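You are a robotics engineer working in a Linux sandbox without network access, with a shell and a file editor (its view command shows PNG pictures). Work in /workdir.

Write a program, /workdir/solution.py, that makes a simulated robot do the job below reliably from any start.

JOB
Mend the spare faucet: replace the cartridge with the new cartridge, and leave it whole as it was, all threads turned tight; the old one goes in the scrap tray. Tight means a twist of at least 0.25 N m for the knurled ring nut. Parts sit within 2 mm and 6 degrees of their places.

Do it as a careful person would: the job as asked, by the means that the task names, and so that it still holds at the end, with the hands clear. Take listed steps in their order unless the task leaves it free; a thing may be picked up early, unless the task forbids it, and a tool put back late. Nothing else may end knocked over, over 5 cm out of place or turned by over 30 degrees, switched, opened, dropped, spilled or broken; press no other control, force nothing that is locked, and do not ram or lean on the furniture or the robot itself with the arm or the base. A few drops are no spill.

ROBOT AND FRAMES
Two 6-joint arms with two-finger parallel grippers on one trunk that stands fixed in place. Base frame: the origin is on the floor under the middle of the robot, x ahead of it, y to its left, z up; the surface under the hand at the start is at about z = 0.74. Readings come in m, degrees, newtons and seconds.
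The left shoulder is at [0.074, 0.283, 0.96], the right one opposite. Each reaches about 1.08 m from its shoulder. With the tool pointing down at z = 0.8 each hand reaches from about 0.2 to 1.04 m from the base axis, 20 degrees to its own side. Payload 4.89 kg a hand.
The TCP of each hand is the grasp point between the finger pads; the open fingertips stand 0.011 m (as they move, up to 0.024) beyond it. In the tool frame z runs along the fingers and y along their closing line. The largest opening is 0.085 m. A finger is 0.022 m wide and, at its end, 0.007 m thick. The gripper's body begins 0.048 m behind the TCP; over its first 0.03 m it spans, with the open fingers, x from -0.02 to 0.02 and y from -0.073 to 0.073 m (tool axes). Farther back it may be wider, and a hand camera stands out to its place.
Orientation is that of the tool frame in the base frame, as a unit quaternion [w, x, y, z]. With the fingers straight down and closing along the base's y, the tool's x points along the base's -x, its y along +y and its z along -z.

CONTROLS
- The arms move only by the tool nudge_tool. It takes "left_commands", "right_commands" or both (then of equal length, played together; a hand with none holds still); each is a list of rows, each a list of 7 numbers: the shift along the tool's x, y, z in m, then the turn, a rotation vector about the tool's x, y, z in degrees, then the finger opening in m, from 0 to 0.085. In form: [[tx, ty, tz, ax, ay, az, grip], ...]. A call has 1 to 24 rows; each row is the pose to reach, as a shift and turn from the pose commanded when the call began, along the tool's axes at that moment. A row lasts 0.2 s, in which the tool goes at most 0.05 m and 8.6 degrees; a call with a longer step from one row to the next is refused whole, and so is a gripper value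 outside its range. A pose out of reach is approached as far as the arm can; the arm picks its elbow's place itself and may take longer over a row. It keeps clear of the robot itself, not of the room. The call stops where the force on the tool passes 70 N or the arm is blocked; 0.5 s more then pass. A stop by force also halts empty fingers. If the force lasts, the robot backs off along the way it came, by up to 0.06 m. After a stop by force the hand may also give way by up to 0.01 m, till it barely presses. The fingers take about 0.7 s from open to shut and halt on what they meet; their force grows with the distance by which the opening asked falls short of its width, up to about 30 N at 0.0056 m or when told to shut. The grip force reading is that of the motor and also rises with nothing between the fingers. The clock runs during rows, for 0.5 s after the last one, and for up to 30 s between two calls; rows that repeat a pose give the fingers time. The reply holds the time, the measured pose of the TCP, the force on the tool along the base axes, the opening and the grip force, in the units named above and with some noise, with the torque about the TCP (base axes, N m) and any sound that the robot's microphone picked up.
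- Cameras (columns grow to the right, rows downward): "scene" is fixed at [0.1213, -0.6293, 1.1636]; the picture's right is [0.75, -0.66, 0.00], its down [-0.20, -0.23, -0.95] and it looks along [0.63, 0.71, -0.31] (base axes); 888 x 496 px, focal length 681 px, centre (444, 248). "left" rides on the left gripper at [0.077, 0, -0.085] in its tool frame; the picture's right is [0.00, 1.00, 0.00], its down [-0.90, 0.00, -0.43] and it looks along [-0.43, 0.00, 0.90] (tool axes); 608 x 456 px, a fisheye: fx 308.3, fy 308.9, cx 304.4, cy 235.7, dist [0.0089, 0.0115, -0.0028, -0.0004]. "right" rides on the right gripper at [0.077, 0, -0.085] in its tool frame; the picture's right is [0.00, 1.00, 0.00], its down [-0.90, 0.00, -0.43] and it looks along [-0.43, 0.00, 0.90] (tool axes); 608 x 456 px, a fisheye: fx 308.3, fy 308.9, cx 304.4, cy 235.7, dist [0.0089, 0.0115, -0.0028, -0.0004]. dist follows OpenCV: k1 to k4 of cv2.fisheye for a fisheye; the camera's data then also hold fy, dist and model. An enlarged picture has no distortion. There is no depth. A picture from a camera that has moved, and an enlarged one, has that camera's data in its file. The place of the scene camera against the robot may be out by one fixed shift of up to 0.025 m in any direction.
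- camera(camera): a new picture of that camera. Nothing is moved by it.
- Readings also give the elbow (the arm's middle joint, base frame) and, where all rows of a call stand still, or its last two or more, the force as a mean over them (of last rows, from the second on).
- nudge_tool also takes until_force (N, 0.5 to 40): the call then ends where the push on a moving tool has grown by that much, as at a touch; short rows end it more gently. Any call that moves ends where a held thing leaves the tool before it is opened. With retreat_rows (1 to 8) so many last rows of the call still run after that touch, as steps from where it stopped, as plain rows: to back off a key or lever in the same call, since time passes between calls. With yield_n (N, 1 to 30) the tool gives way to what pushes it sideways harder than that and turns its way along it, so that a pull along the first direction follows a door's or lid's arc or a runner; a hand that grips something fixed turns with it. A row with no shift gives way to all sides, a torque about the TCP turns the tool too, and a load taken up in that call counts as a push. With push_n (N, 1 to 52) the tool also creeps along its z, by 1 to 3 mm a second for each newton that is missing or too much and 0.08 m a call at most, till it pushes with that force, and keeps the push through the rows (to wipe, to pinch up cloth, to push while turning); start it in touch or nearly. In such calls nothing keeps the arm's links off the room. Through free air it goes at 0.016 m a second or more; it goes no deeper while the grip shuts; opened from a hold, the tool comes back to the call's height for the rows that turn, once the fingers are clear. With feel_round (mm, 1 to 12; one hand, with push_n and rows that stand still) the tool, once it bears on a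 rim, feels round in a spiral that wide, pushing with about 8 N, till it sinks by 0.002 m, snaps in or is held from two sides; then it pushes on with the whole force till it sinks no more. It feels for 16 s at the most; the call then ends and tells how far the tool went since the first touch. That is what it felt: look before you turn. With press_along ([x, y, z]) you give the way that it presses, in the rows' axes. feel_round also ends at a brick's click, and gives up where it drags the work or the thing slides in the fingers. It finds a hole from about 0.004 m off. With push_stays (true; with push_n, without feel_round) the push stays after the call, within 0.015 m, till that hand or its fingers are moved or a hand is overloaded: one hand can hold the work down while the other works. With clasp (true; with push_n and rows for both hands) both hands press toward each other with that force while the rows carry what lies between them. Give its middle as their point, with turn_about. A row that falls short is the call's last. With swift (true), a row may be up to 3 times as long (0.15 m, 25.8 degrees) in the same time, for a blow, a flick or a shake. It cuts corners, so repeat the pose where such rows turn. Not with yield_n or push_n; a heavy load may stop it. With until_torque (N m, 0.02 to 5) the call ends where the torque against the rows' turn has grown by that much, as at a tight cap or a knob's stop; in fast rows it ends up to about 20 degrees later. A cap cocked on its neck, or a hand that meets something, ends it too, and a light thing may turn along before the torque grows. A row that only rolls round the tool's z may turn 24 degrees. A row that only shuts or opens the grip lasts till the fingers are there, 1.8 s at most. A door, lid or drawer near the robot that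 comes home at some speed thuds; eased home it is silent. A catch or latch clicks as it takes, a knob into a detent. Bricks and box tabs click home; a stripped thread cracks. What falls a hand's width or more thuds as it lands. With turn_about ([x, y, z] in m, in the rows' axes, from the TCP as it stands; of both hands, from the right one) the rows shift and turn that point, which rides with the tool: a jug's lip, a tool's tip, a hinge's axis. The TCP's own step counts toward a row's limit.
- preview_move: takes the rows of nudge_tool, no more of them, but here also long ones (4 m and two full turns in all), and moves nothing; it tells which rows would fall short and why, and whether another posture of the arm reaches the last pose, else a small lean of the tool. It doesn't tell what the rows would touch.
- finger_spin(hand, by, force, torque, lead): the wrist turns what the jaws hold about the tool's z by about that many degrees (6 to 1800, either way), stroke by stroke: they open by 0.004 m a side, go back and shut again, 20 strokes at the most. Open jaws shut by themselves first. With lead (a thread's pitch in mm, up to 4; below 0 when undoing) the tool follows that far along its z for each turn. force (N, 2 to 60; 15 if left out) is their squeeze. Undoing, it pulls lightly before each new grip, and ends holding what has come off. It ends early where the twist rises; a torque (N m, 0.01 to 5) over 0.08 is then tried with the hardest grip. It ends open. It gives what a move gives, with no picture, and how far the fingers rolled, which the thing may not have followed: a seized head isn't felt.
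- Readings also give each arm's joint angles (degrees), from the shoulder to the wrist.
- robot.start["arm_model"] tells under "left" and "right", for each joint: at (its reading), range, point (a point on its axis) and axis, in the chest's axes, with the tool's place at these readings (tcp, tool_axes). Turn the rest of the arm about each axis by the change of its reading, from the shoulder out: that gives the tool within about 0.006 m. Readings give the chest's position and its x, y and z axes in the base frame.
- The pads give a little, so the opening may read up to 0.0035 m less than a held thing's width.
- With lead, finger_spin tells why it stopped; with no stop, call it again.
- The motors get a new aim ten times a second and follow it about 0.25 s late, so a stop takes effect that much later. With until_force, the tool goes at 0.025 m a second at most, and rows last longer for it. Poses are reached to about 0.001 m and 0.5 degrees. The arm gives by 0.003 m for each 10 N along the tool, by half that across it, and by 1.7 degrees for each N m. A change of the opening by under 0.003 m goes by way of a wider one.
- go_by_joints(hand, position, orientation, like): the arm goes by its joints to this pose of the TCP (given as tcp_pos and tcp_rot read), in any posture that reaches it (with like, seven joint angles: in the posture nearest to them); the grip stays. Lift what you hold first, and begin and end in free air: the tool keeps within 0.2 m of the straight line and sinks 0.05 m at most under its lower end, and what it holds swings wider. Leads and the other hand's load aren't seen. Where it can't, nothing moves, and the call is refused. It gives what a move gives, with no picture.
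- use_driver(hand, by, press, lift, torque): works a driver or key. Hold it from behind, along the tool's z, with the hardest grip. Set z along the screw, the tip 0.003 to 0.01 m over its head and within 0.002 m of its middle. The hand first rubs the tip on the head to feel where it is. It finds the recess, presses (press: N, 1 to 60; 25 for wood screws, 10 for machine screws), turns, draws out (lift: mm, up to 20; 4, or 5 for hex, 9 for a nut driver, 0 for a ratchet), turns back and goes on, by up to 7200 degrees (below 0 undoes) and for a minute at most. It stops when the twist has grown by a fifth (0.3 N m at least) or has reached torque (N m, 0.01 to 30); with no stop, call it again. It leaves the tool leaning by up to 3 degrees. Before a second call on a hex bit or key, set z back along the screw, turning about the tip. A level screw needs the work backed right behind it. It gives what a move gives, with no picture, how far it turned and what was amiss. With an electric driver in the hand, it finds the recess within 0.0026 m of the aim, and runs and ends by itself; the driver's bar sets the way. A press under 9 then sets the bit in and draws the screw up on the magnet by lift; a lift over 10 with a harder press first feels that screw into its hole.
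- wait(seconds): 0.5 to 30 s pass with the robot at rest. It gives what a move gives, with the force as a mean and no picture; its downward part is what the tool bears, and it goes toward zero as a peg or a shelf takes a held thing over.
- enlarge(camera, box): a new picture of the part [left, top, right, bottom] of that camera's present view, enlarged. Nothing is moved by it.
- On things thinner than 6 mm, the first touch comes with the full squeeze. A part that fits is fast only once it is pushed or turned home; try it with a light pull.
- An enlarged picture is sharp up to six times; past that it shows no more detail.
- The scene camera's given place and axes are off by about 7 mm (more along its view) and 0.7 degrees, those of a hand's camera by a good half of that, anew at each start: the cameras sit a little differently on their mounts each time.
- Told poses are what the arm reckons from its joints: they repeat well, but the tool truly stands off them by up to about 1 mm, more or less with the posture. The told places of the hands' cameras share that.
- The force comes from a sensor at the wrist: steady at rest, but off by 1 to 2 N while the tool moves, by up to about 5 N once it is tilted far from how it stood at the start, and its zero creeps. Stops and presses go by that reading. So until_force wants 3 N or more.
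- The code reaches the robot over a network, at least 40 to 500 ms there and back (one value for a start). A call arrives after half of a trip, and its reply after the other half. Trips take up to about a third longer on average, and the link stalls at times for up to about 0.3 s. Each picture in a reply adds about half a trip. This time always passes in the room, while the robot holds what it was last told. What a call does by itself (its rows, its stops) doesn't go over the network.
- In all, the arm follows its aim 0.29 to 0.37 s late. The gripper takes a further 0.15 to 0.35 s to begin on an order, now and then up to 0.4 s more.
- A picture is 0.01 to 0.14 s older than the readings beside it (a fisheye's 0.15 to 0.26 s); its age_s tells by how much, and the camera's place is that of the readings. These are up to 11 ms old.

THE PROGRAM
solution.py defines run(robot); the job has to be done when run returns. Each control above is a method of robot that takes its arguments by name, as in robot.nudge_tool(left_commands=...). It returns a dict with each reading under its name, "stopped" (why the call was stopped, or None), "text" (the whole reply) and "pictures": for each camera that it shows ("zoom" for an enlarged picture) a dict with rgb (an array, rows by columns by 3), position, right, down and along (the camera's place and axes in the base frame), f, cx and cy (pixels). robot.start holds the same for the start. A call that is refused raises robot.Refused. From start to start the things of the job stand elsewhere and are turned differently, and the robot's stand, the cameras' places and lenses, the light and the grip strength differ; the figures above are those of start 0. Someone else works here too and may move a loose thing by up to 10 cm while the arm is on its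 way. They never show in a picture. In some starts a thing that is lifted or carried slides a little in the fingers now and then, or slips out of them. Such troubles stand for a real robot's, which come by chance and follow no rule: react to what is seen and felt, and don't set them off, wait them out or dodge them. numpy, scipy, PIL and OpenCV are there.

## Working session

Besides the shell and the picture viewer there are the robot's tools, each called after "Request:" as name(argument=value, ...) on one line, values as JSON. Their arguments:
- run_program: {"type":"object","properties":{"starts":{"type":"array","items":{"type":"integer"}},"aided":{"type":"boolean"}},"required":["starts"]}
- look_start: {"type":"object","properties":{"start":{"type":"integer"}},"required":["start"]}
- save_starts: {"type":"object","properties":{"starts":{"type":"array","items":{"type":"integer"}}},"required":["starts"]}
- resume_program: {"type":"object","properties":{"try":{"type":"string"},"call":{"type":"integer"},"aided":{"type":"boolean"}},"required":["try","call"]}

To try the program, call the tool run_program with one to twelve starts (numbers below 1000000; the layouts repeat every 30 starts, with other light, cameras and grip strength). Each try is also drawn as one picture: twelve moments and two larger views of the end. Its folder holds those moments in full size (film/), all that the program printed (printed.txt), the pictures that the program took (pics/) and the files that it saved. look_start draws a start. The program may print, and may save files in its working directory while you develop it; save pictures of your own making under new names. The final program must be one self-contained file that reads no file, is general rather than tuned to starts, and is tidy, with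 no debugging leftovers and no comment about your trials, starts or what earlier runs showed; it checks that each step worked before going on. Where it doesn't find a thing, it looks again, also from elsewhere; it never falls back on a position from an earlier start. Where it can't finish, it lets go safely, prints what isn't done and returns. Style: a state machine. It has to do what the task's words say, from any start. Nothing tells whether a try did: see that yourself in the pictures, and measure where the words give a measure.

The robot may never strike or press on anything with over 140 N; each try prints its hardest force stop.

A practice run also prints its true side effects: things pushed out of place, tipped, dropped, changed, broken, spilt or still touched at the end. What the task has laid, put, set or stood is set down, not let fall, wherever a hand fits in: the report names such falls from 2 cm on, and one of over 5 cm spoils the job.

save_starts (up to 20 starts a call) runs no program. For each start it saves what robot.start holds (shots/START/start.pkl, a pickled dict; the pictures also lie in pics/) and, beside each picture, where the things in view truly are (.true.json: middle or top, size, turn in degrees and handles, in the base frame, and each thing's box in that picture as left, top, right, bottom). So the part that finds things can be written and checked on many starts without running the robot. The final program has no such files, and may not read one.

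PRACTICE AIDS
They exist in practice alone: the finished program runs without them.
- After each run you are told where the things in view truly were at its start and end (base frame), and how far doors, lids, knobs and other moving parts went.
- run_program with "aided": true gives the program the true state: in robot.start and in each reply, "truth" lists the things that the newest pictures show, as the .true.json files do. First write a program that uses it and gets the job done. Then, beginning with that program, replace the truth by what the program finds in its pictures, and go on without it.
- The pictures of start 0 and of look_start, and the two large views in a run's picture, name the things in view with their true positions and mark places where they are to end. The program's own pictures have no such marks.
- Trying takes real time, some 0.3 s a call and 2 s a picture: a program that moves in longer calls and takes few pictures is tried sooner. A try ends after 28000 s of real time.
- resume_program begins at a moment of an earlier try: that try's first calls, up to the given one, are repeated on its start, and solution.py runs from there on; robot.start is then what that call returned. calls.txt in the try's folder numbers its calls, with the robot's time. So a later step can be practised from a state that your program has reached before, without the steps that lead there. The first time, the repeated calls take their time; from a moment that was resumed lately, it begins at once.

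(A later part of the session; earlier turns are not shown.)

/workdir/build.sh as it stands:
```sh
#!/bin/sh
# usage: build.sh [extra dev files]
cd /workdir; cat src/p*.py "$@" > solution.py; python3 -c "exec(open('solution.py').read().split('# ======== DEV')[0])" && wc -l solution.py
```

```bash
cd /workdir && ./build.sh && cp solution.py final_v4.py && rm -rf src_v4 && cp -r src src_v4 && grep -c "DEV\|inject\|truth\|watchdog" solution.py; awk 'length>120' solution.py | wc -l; md5sum solution.py
```

```text
1985 solution.py
0
0
5a2591fcc978c8f91fd6140bef2e3a3d  solution.py
```

Request:
run_program(starts=[206,211,213,217,219,223,225,231,233,237], aided=false)

```text
start 206: the program ran to its end; ended at 714 s after 387 calls; force stops 0; side effects: none; picture: runs/042_start206/film.png
truly, at the start (base frame, m): spare faucet middle [0.785, -0.066, 0.796], turned -92.0 degrees; new cartridge middle [0.738, 0.21, 0.779], turned 39.0 degrees; faucet dome middle [0.827, -0.067, 0.857], turned -92.0 degrees; faucet lever middle [0.794, -0.066, 0.889], turned -92.0 degrees; cartridge middle [0.827, -0.067, 0.859], turned -92.0 degrees; scrap tray top [0.759, -0.297, 0.744], turned -106.0 degrees; scrap tray middle [0.759, -0.297, 0.75], turned -106.0 degrees
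truly, at the end (base frame, m): spare faucet middle [0.785, -0.066, 0.796], turned -92.0 degrees; new cartridge middle [0.828, -0.067, 0.859], turned 88.0 degrees; knurled ring nut middle [0.827, -0.067, 0.855], turned 160.0 degrees; faucet dome middle [0.827, -0.067, 0.857], turned -92.0 degrees; faucet lever middle [0.795, -0.066, 0.889], turned -92.0 degrees; cartridge middle [0.758, -0.297, 0.779], turned -91.0 degrees; scrap tray top [0.759, -0.297, 0.744], turned -106.0 degrees; parts tray middle [0.722, 0.302, 0.746], turned -103.0 degrees; scrap tray middle [0.759, -0.297, 0.75], turned -106.0 degrees
The faucet is mended.

start 211: the program ran to its end; ended at 620 s after 367 calls; force stops 0; side effects: none; picture: runs/042_start211/film.png
truly, at the start (base frame, m): spare faucet middle [0.712, 0.016, 0.796], turned -100.0 degrees; new cartridge middle [0.792, 0.4, 0.779], turned 143.0 degrees; faucet dome middle [0.754, 0.008, 0.857], turned -100.0 degrees; faucet lever middle [0.721, 0.014, 0.889], turned -100.0 degrees; cartridge middle [0.754, 0.008, 0.859], turned -100.0 degrees; scrap tray top [0.865, -0.271, 0.744], turned -68.0 degrees; parts tray middle [0.806, 0.459, 0.746], turned -103.0 degrees
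truly, at the end (base frame, m): spare faucet middle [0.712, 0.015, 0.796], turned -101.0 degrees; new cartridge middle [0.754, 0.007, 0.859], turned 79.0 degrees; knurled ring nut middle [0.754, 0.007, 0.855], turned 80.0 degrees; faucet dome middle [0.754, 0.007, 0.857], turned -101.0 degrees; faucet lever middle [0.722, 0.014, 0.889], turned -101.0 degrees; cartridge middle [0.864, -0.272, 0.779], turned -90.0 degrees; scrap tray top [0.865, -0.271, 0.744], turned -68.0 degrees; dish soap bar middle [0.705, -0.65, 0.748], turned -87.0 degrees
The faucet is mended.

start 213: the program ran to its end; ended at 565 s after 350 calls; force stops 0; side effects: none; picture: runs/042_start213/film.png
truly, at the start (base frame, m): spare faucet middle [0.645, 0.056, 0.796], turned -137.0 degrees; new cartridge middle [0.554, 0.304, 0.779], turned 70.0 degrees; faucet dome middle [0.674, 0.025, 0.857], turned -137.0 degrees; faucet lever middle [0.652, 0.049, 0.889], turned -137.0 degrees; scrap tray top [0.668, -0.225, 0.744], turned -121.0 degrees; parts tray middle [0.634, 0.41, 0.746], turned -91.0 degrees; scrap tray middle [0.668, -0.225, 0.75], turned -121.0 degrees
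truly, at the end (base frame, m): spare faucet middle [0.646, 0.056, 0.796], turned -137.0 degrees; new cartridge middle [0.675, 0.025, 0.859], turned 42.0 degrees; knurled ring nut middle [0.674, 0.025, 0.855], turned 64.0 degrees; faucet dome middle [0.674, 0.025, 0.857], turned -138.0 degrees; faucet lever middle [0.652, 0.049, 0.889], turned -138.0 degrees; cartridge middle [0.669, -0.224, 0.779], turned -90.0 degrees; scrap tray top [0.668, -0.225, 0.744], turned -121.0 degrees; parts tray middle [0.634, 0.41, 0.746], turned -91.0 degrees; scrap tray middle [0.668, -0.225, 0.75], turned -121.0 degrees; dish soap bar middle [0.605, -0.7, 0.748], turned -87.0 degrees
The faucet is mended.

start 217: the program ran to its end; ended at 858 s after 468 calls; force stops 0; side effects: none; picture: runs/042_start217/film.png
truly, at the start (base frame, m): spare faucet middle [0.631, 0.025, 0.796], turned -42.0 degrees; new cartridge middle [0.605, 0.255, 0.775], turned 31.0 degrees; faucet dome middle [0.659, 0.057, 0.857], turned -42.0 degrees; faucet lever middle [0.637, 0.032, 0.889], turned -42.0 degrees; cartridge middle [0.659, 0.057, 0.859], turned -42.0 degrees; scrap tray top [0.646, -0.258, 0.744], turned -97.0 degrees; parts tray middle [0.642, 0.449, 0.746], turned -91.0 degrees; scrap tray middle [0.646, -0.258, 0.75], turned -97.0 degrees; spare faucet leaflet middle [0.902, 0.069, 0.873], turned -94.0 degrees
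truly, at the end (base frame, m): spare faucet middle [0.631, 0.025, 0.796], turned -42.0 degrees; new cartridge middle [0.66, 0.056, 0.859], turned -42.0 degrees; knurled ring nut middle [0.66, 0.057, 0.855], turned 73.0 degrees; faucet dome middle [0.66, 0.057, 0.857], turned -42.0 degrees; faucet lever middle [0.638, 0.032, 0.889], turned -42.0 degrees; cartridge middle [0.644, -0.258, 0.779], turned -90.0 degrees; scrap tray top [0.646, -0.258, 0.744], turned -97.0 degrees; parts tray middle [0.642, 0.449, 0.746], turned -91.0 degrees; dish soap bar middle [0.605, -0.6, 0.748], turned -87.0 degrees; scrap tray middle [0.646, -0.258, 0.75], turned -97.0 degrees
park: the ring nut slipped out of the fingers
lift: the new cartridge slipped out of the fingers
check: the lever is not home
The faucet is mended.

start 219: the program ran to its end; ended at 646 s after 386 calls; force stops 0; side effects: none; picture: runs/042_start219/film.png
truly, at the start (base frame, m): spare faucet middle [0.775, -0.021, 0.796], turned -51.0 degrees; new cartridge middle [0.652, 0.355, 0.779], turned 129.0 degrees; faucet dome middle [0.808, 0.006, 0.857], turned -51.0 degrees; faucet lever middle [0.782, -0.015, 0.889], turned -51.0 degrees; cartridge middle [0.808, 0.006, 0.859], turned -51.0 degrees; scrap tray top [0.937, -0.331, 0.744], turned -60.0 degrees; parts tray middle [0.765, 0.329, 0.746], turned -103.0 degrees
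truly, at the end (base frame, m): spare faucet middle [0.776, -0.021, 0.796], turned -51.0 degrees; new cartridge middle [0.809, 0.006, 0.859], turned 129.0 degrees; knurled ring nut middle [0.809, 0.006, 0.855], turned 105.0 degrees; faucet dome middle [0.809, 0.006, 0.857], turned -51.0 degrees; faucet lever middle [0.783, -0.015, 0.889], turned -52.0 degrees; cartridge middle [0.935, -0.331, 0.779], turned -90.0 degrees; scrap tray top [0.937, -0.331, 0.744], turned -60.0 degrees; parts tray middle [0.765, 0.329, 0.746], turned -103.0 degrees
The faucet is mended.

start 223: the program ran to its end; ended at 583 s after 355 calls; force stops 0; side effects: none; picture: runs/042_start223/film.png
truly, at the start (base frame, m): spare faucet middle [0.736, 0.021, 0.796], turned -91.0 degrees; new cartridge middle [0.639, 0.225, 0.775], turned 163.0 degrees; faucet dome middle [0.779, 0.02, 0.857], turned -91.0 degrees; faucet lever middle [0.746, 0.021, 0.889], turned -91.0 degrees; cartridge middle [0.779, 0.02, 0.859], turned -91.0 degrees; scrap tray top [0.789, -0.326, 0.744], turned -91.0 degrees
truly, at the end (base frame, m): spare faucet middle [0.737, 0.021, 0.796], turned -91.0 degrees; new cartridge middle [0.779, 0.02, 0.859], turned 89.0 degrees; knurled ring nut middle [0.779, 0.02, 0.855], turned 112.0 degrees; faucet dome middle [0.779, 0.02, 0.857], turned -91.0 degrees; faucet lever middle [0.746, 0.022, 0.889], turned -92.0 degrees; cartridge middle [0.789, -0.326, 0.779], turned -90.0 degrees; scrap tray top [0.789, -0.326, 0.744], turned -91.0 degrees
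The faucet is mended.

start 225: the program ran to its end; ended at 639 s after 394 calls; force stops 0; side effects: none; picture: runs/042_start225/film.png
truly, at the start (base frame, m): spare faucet middle [0.633, 0.171, 0.796], turned -103.0 degrees; new cartridge middle [0.612, 0.361, 0.779], turned -105.0 degrees; faucet dome middle [0.674, 0.162, 0.857], turned -103.0 degrees; faucet lever middle [0.642, 0.169, 0.889], turned -103.0 degrees; cartridge middle [0.674, 0.162, 0.859], turned -103.0 degrees; scrap tray top [0.679, -0.033, 0.744], turned 5.0 degrees; scrap tray middle [0.679, -0.033, 0.75], turned 5.0 degrees; parts tray middle [0.753, 0.454, 0.746], turned -88.0 degrees; spare faucet leaflet middle [0.901, -0.034, 0.873], turned -95.0 degrees
truly, at the end (base frame, m): spare faucet middle [0.633, 0.171, 0.796], turned -103.0 degrees; new cartridge middle [0.674, 0.162, 0.859], turned -102.0 degrees; knurled ring nut middle [0.674, 0.162, 0.855], turned 106.0 degrees; faucet dome middle [0.674, 0.162, 0.857], turned -103.0 degrees; faucet lever middle [0.642, 0.169, 0.889], turned -102.0 degrees; cartridge middle [0.68, -0.033, 0.779], turned -90.0 degrees; scrap tray top [0.679, -0.033, 0.744], turned 5.0 degrees; dish soap bar middle [0.655, -0.65, 0.748], turned -87.0 degrees; parts tray middle [0.753, 0.454, 0.746], turned -88.0 degrees
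check: the lever is not home
The faucet is mended.

start 231: the program ran to its end; ended at 565 s after 349 calls; force stops 0; side effects: none; picture: runs/042_start231/film.png
truly, at the start (base frame, m): spare faucet middle [0.612, -0.08, 0.796], turned -143.0 degrees; new cartridge middle [0.768, 0.309, 0.779], turned -64.0 degrees; faucet dome middle [0.638, -0.114, 0.857], turned -143.0 degrees; faucet lever middle [0.618, -0.088, 0.889], turned -143.0 degrees; cartridge middle [0.638, -0.114, 0.859], turned -143.0 degrees; scrap tray top [0.661, -0.288, 0.744], turned -93.0 degrees; scrap tray middle [0.661, -0.288, 0.75], turned -93.0 degrees; parts tray middle [0.764, 0.354, 0.746], turned -84.0 degrees
truly, at the end (base frame, m): spare faucet middle [0.612, -0.08, 0.796], turned -143.0 degrees; new cartridge middle [0.638, -0.114, 0.859], turned -143.0 degrees; knurled ring nut middle [0.638, -0.114, 0.855], turned 49.0 degrees; faucet dome middle [0.638, -0.114, 0.857], turned -143.0 degrees; faucet lever middle [0.618, -0.088, 0.889], turned -143.0 degrees; cartridge middle [0.66, -0.289, 0.779], turned -90.0 degrees; scrap tray top [0.661, -0.288, 0.744], turned -93.0 degrees; scrap tray middle [0.661, -0.288, 0.75], turned -93.0 degrees; parts tray middle [0.764, 0.354, 0.746], turned -84.0 degrees
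The faucet is mended.

start 233: the program ran to its end; ended at 602 s after 358 calls; force stops 0; side effects: none; picture: runs/042_start233/film.png
truly, at the start (base frame, m): spare faucet middle [0.602, -0.023, 0.796], turned -40.0 degrees; new cartridge middle [0.703, 0.173, 0.775], turned -4.0 degrees; faucet dome middle [0.63, 0.009, 0.857], turned -40.0 degrees; faucet lever middle [0.608, -0.016, 0.889], turned -40.0 degrees; scrap tray top [0.844, -0.392, 0.744], turned -87.0 degrees; scrap tray middle [0.844, -0.392, 0.75], turned -87.0 degrees; parts tray middle [0.725, 0.325, 0.746], turned -90.0 degrees
truly, at the end (base frame, m): spare faucet middle [0.602, -0.023, 0.796], turned -40.0 degrees; new cartridge middle [0.63, 0.009, 0.859], turned -40.0 degrees; knurled ring nut middle [0.63, 0.009, 0.855], turned 128.0 degrees; faucet dome middle [0.63, 0.009, 0.857], turned -40.0 degrees; faucet lever middle [0.609, -0.016, 0.889], turned -39.0 degrees; cartridge middle [0.844, -0.393, 0.779], turned -90.0 degrees; scrap tray top [0.844, -0.392, 0.744], turned -87.0 degrees; parts tray middle [0.725, 0.325, 0.746], turned -90.0 degrees
The faucet is mended.

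start 237: the program ran to its end; ended at 1265 s after 661 calls; force stops 0; side effects: none; picture: runs/042_start237/film.png
truly, at the start (base frame, m): spare faucet middle [0.705, 0.157, 0.796], turned -139.0 degrees; new cartridge middle [0.623, 0.482, 0.779], turned 52.0 degrees; faucet dome middle [0.733, 0.125, 0.857], turned -139.0 degrees; faucet lever middle [0.711, 0.15, 0.889], turned -139.0 degrees; scrap tray top [0.815, -0.112, 0.744], turned -99.0 degrees; parts tray middle [0.713, 0.479, 0.746], turned -99.0 degrees
truly, at the end (base frame, m): spare faucet middle [0.705, 0.157, 0.796], turned -139.0 degrees; new cartridge middle [0.733, 0.125, 0.859], turned 41.0 degrees; knurled ring nut middle [0.733, 0.125, 0.855], turned 44.0 degrees; faucet dome middle [0.733, 0.125, 0.857], turned -139.0 degrees; faucet lever middle [0.711, 0.15, 0.889], turned -139.0 degrees; cartridge middle [0.813, -0.114, 0.779], turned 90.0 degrees; scrap tray top [0.815, -0.113, 0.744], turned -99.0 degrees; parts tray middle [0.713, 0.479, 0.746], turned -99.0 degrees; dish soap bar middle [0.705, -0.6, 0.748], turned -87.0 degrees
scrap: the old cartridge slipped out of the fingers
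turn_up: the fingers met something on the way to the old cartridge
scrap: the old cartridge did not come to stand
lift: the new cartridge slipped out of the fingers
grasp: the ring nut is not where it was
The faucet is mended.
```

```bash
cd /workdir; python3 - <<'E'
import cv2,glob,os,numpy as np
def pics(s): return sorted(glob.glob(f'runs/042_start{s}/pics/*.png'),key=lambda f:int(os.path.basename(f).split('_')[0]))
def tile(f,t):
    im=cv2.resize(cv2.imread(f),(300,300)); cv2.putText(im,t,(4,16),0,0.5,(0,255,255),1); return im
rows=[]
S=[206,211,213,217,219,223,225,231,233,237]
for part in (S[:5],S[5:]):
    rows.append(np.hstack([tile(pics(s)[-3],f'{s} last check') for s in part]))
    rows.append(np.hstack([tile(pics(s)[-2],f'{s} scrap') for s in part]))
cv2.imwrite('pics/final.png',np.vstack(rows))
rows=[np.hstack([tile(f,f'{s} '+os.path.basename(f)) for f in pics(s)[-10:-2]]) for s in (217,225)]
cv2.imwrite('pics/lever.png',np.vstack([np.vstack([r[:,:1200],r[:,1200:]]) for r in rows]))
E
```

```text
(no output)
```

View /workdir/pics/final.png

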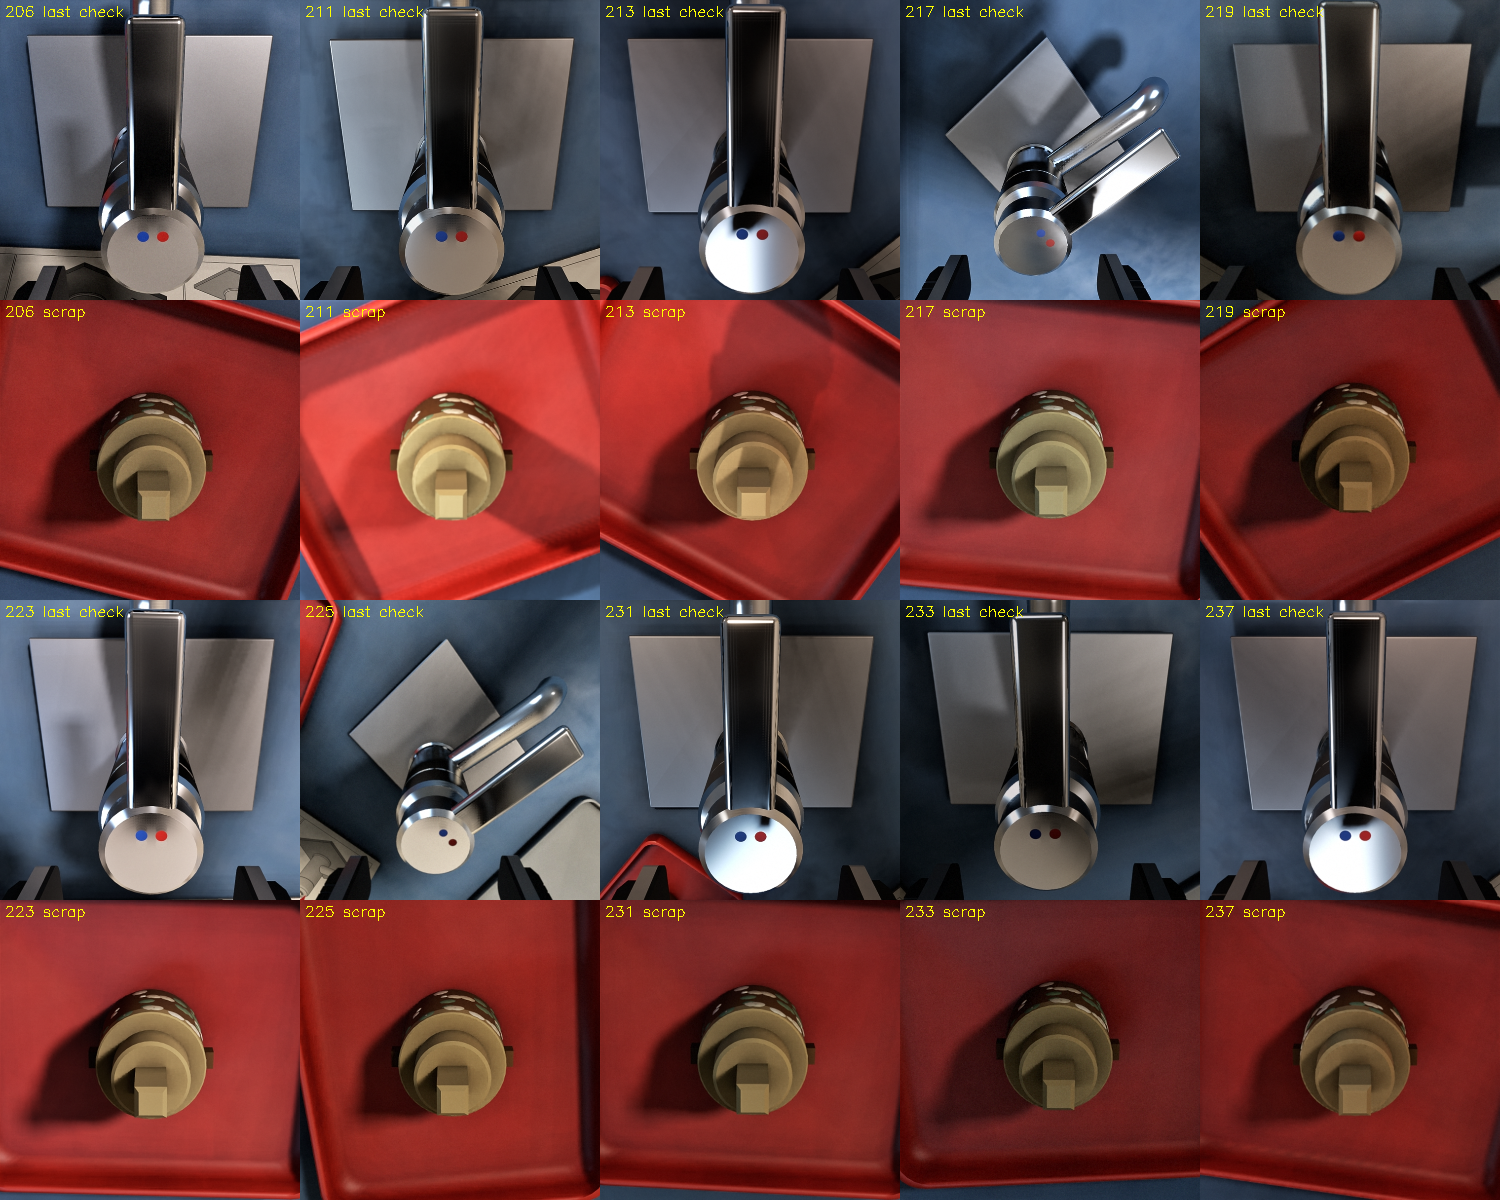

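View /workdir/pics/lever.png

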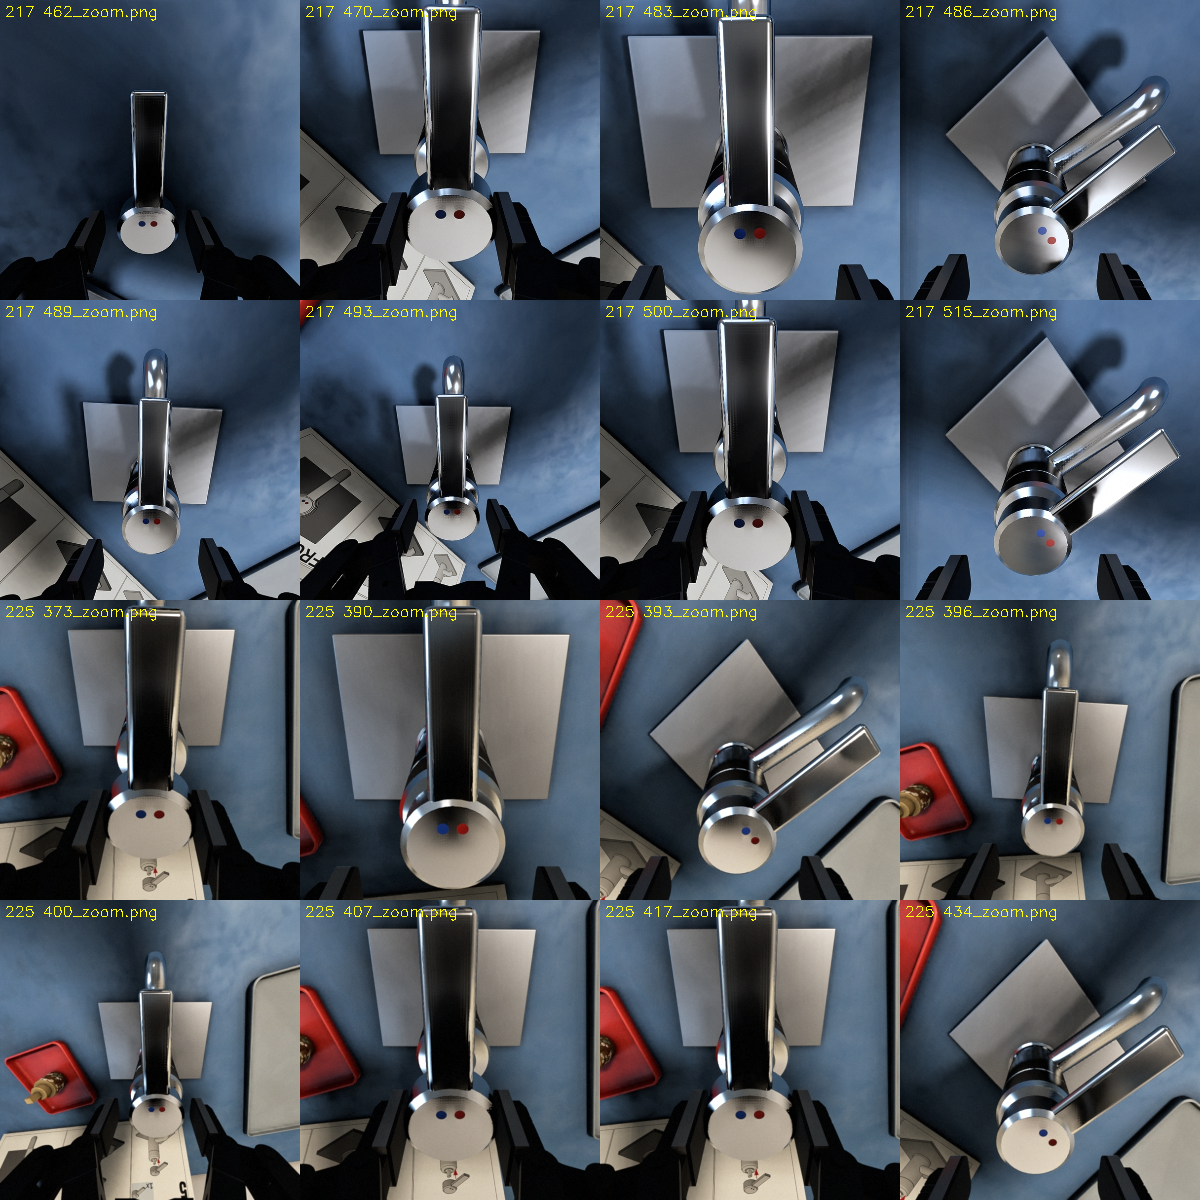

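View /workdir/runs/042_start237/film.png

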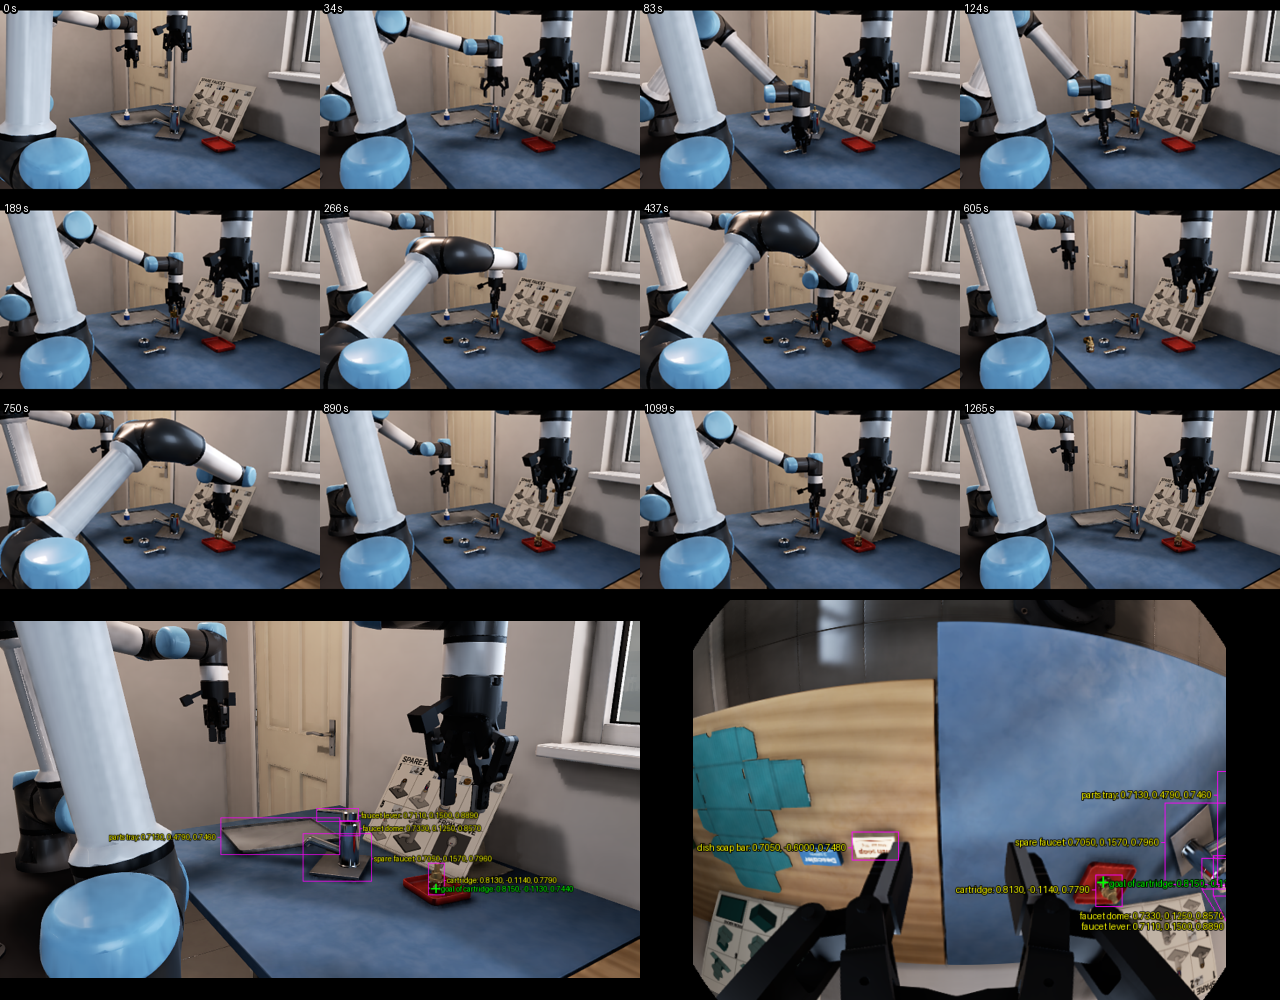

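```bash
cd /workdir && md5sum solution.py final_v4.py runs/042_start237/solution.py && grep -n "open(\|truth\|pickle" solution.py
```

```text
5a2591fcc978c8f91fd6140bef2e3a3d  solution.py
5a2591fcc978c8f91fd6140bef2e3a3d  final_v4.py
5a2591fcc978c8f91fd6140bef2e3a3d  runs/042_start237/solution.py
```

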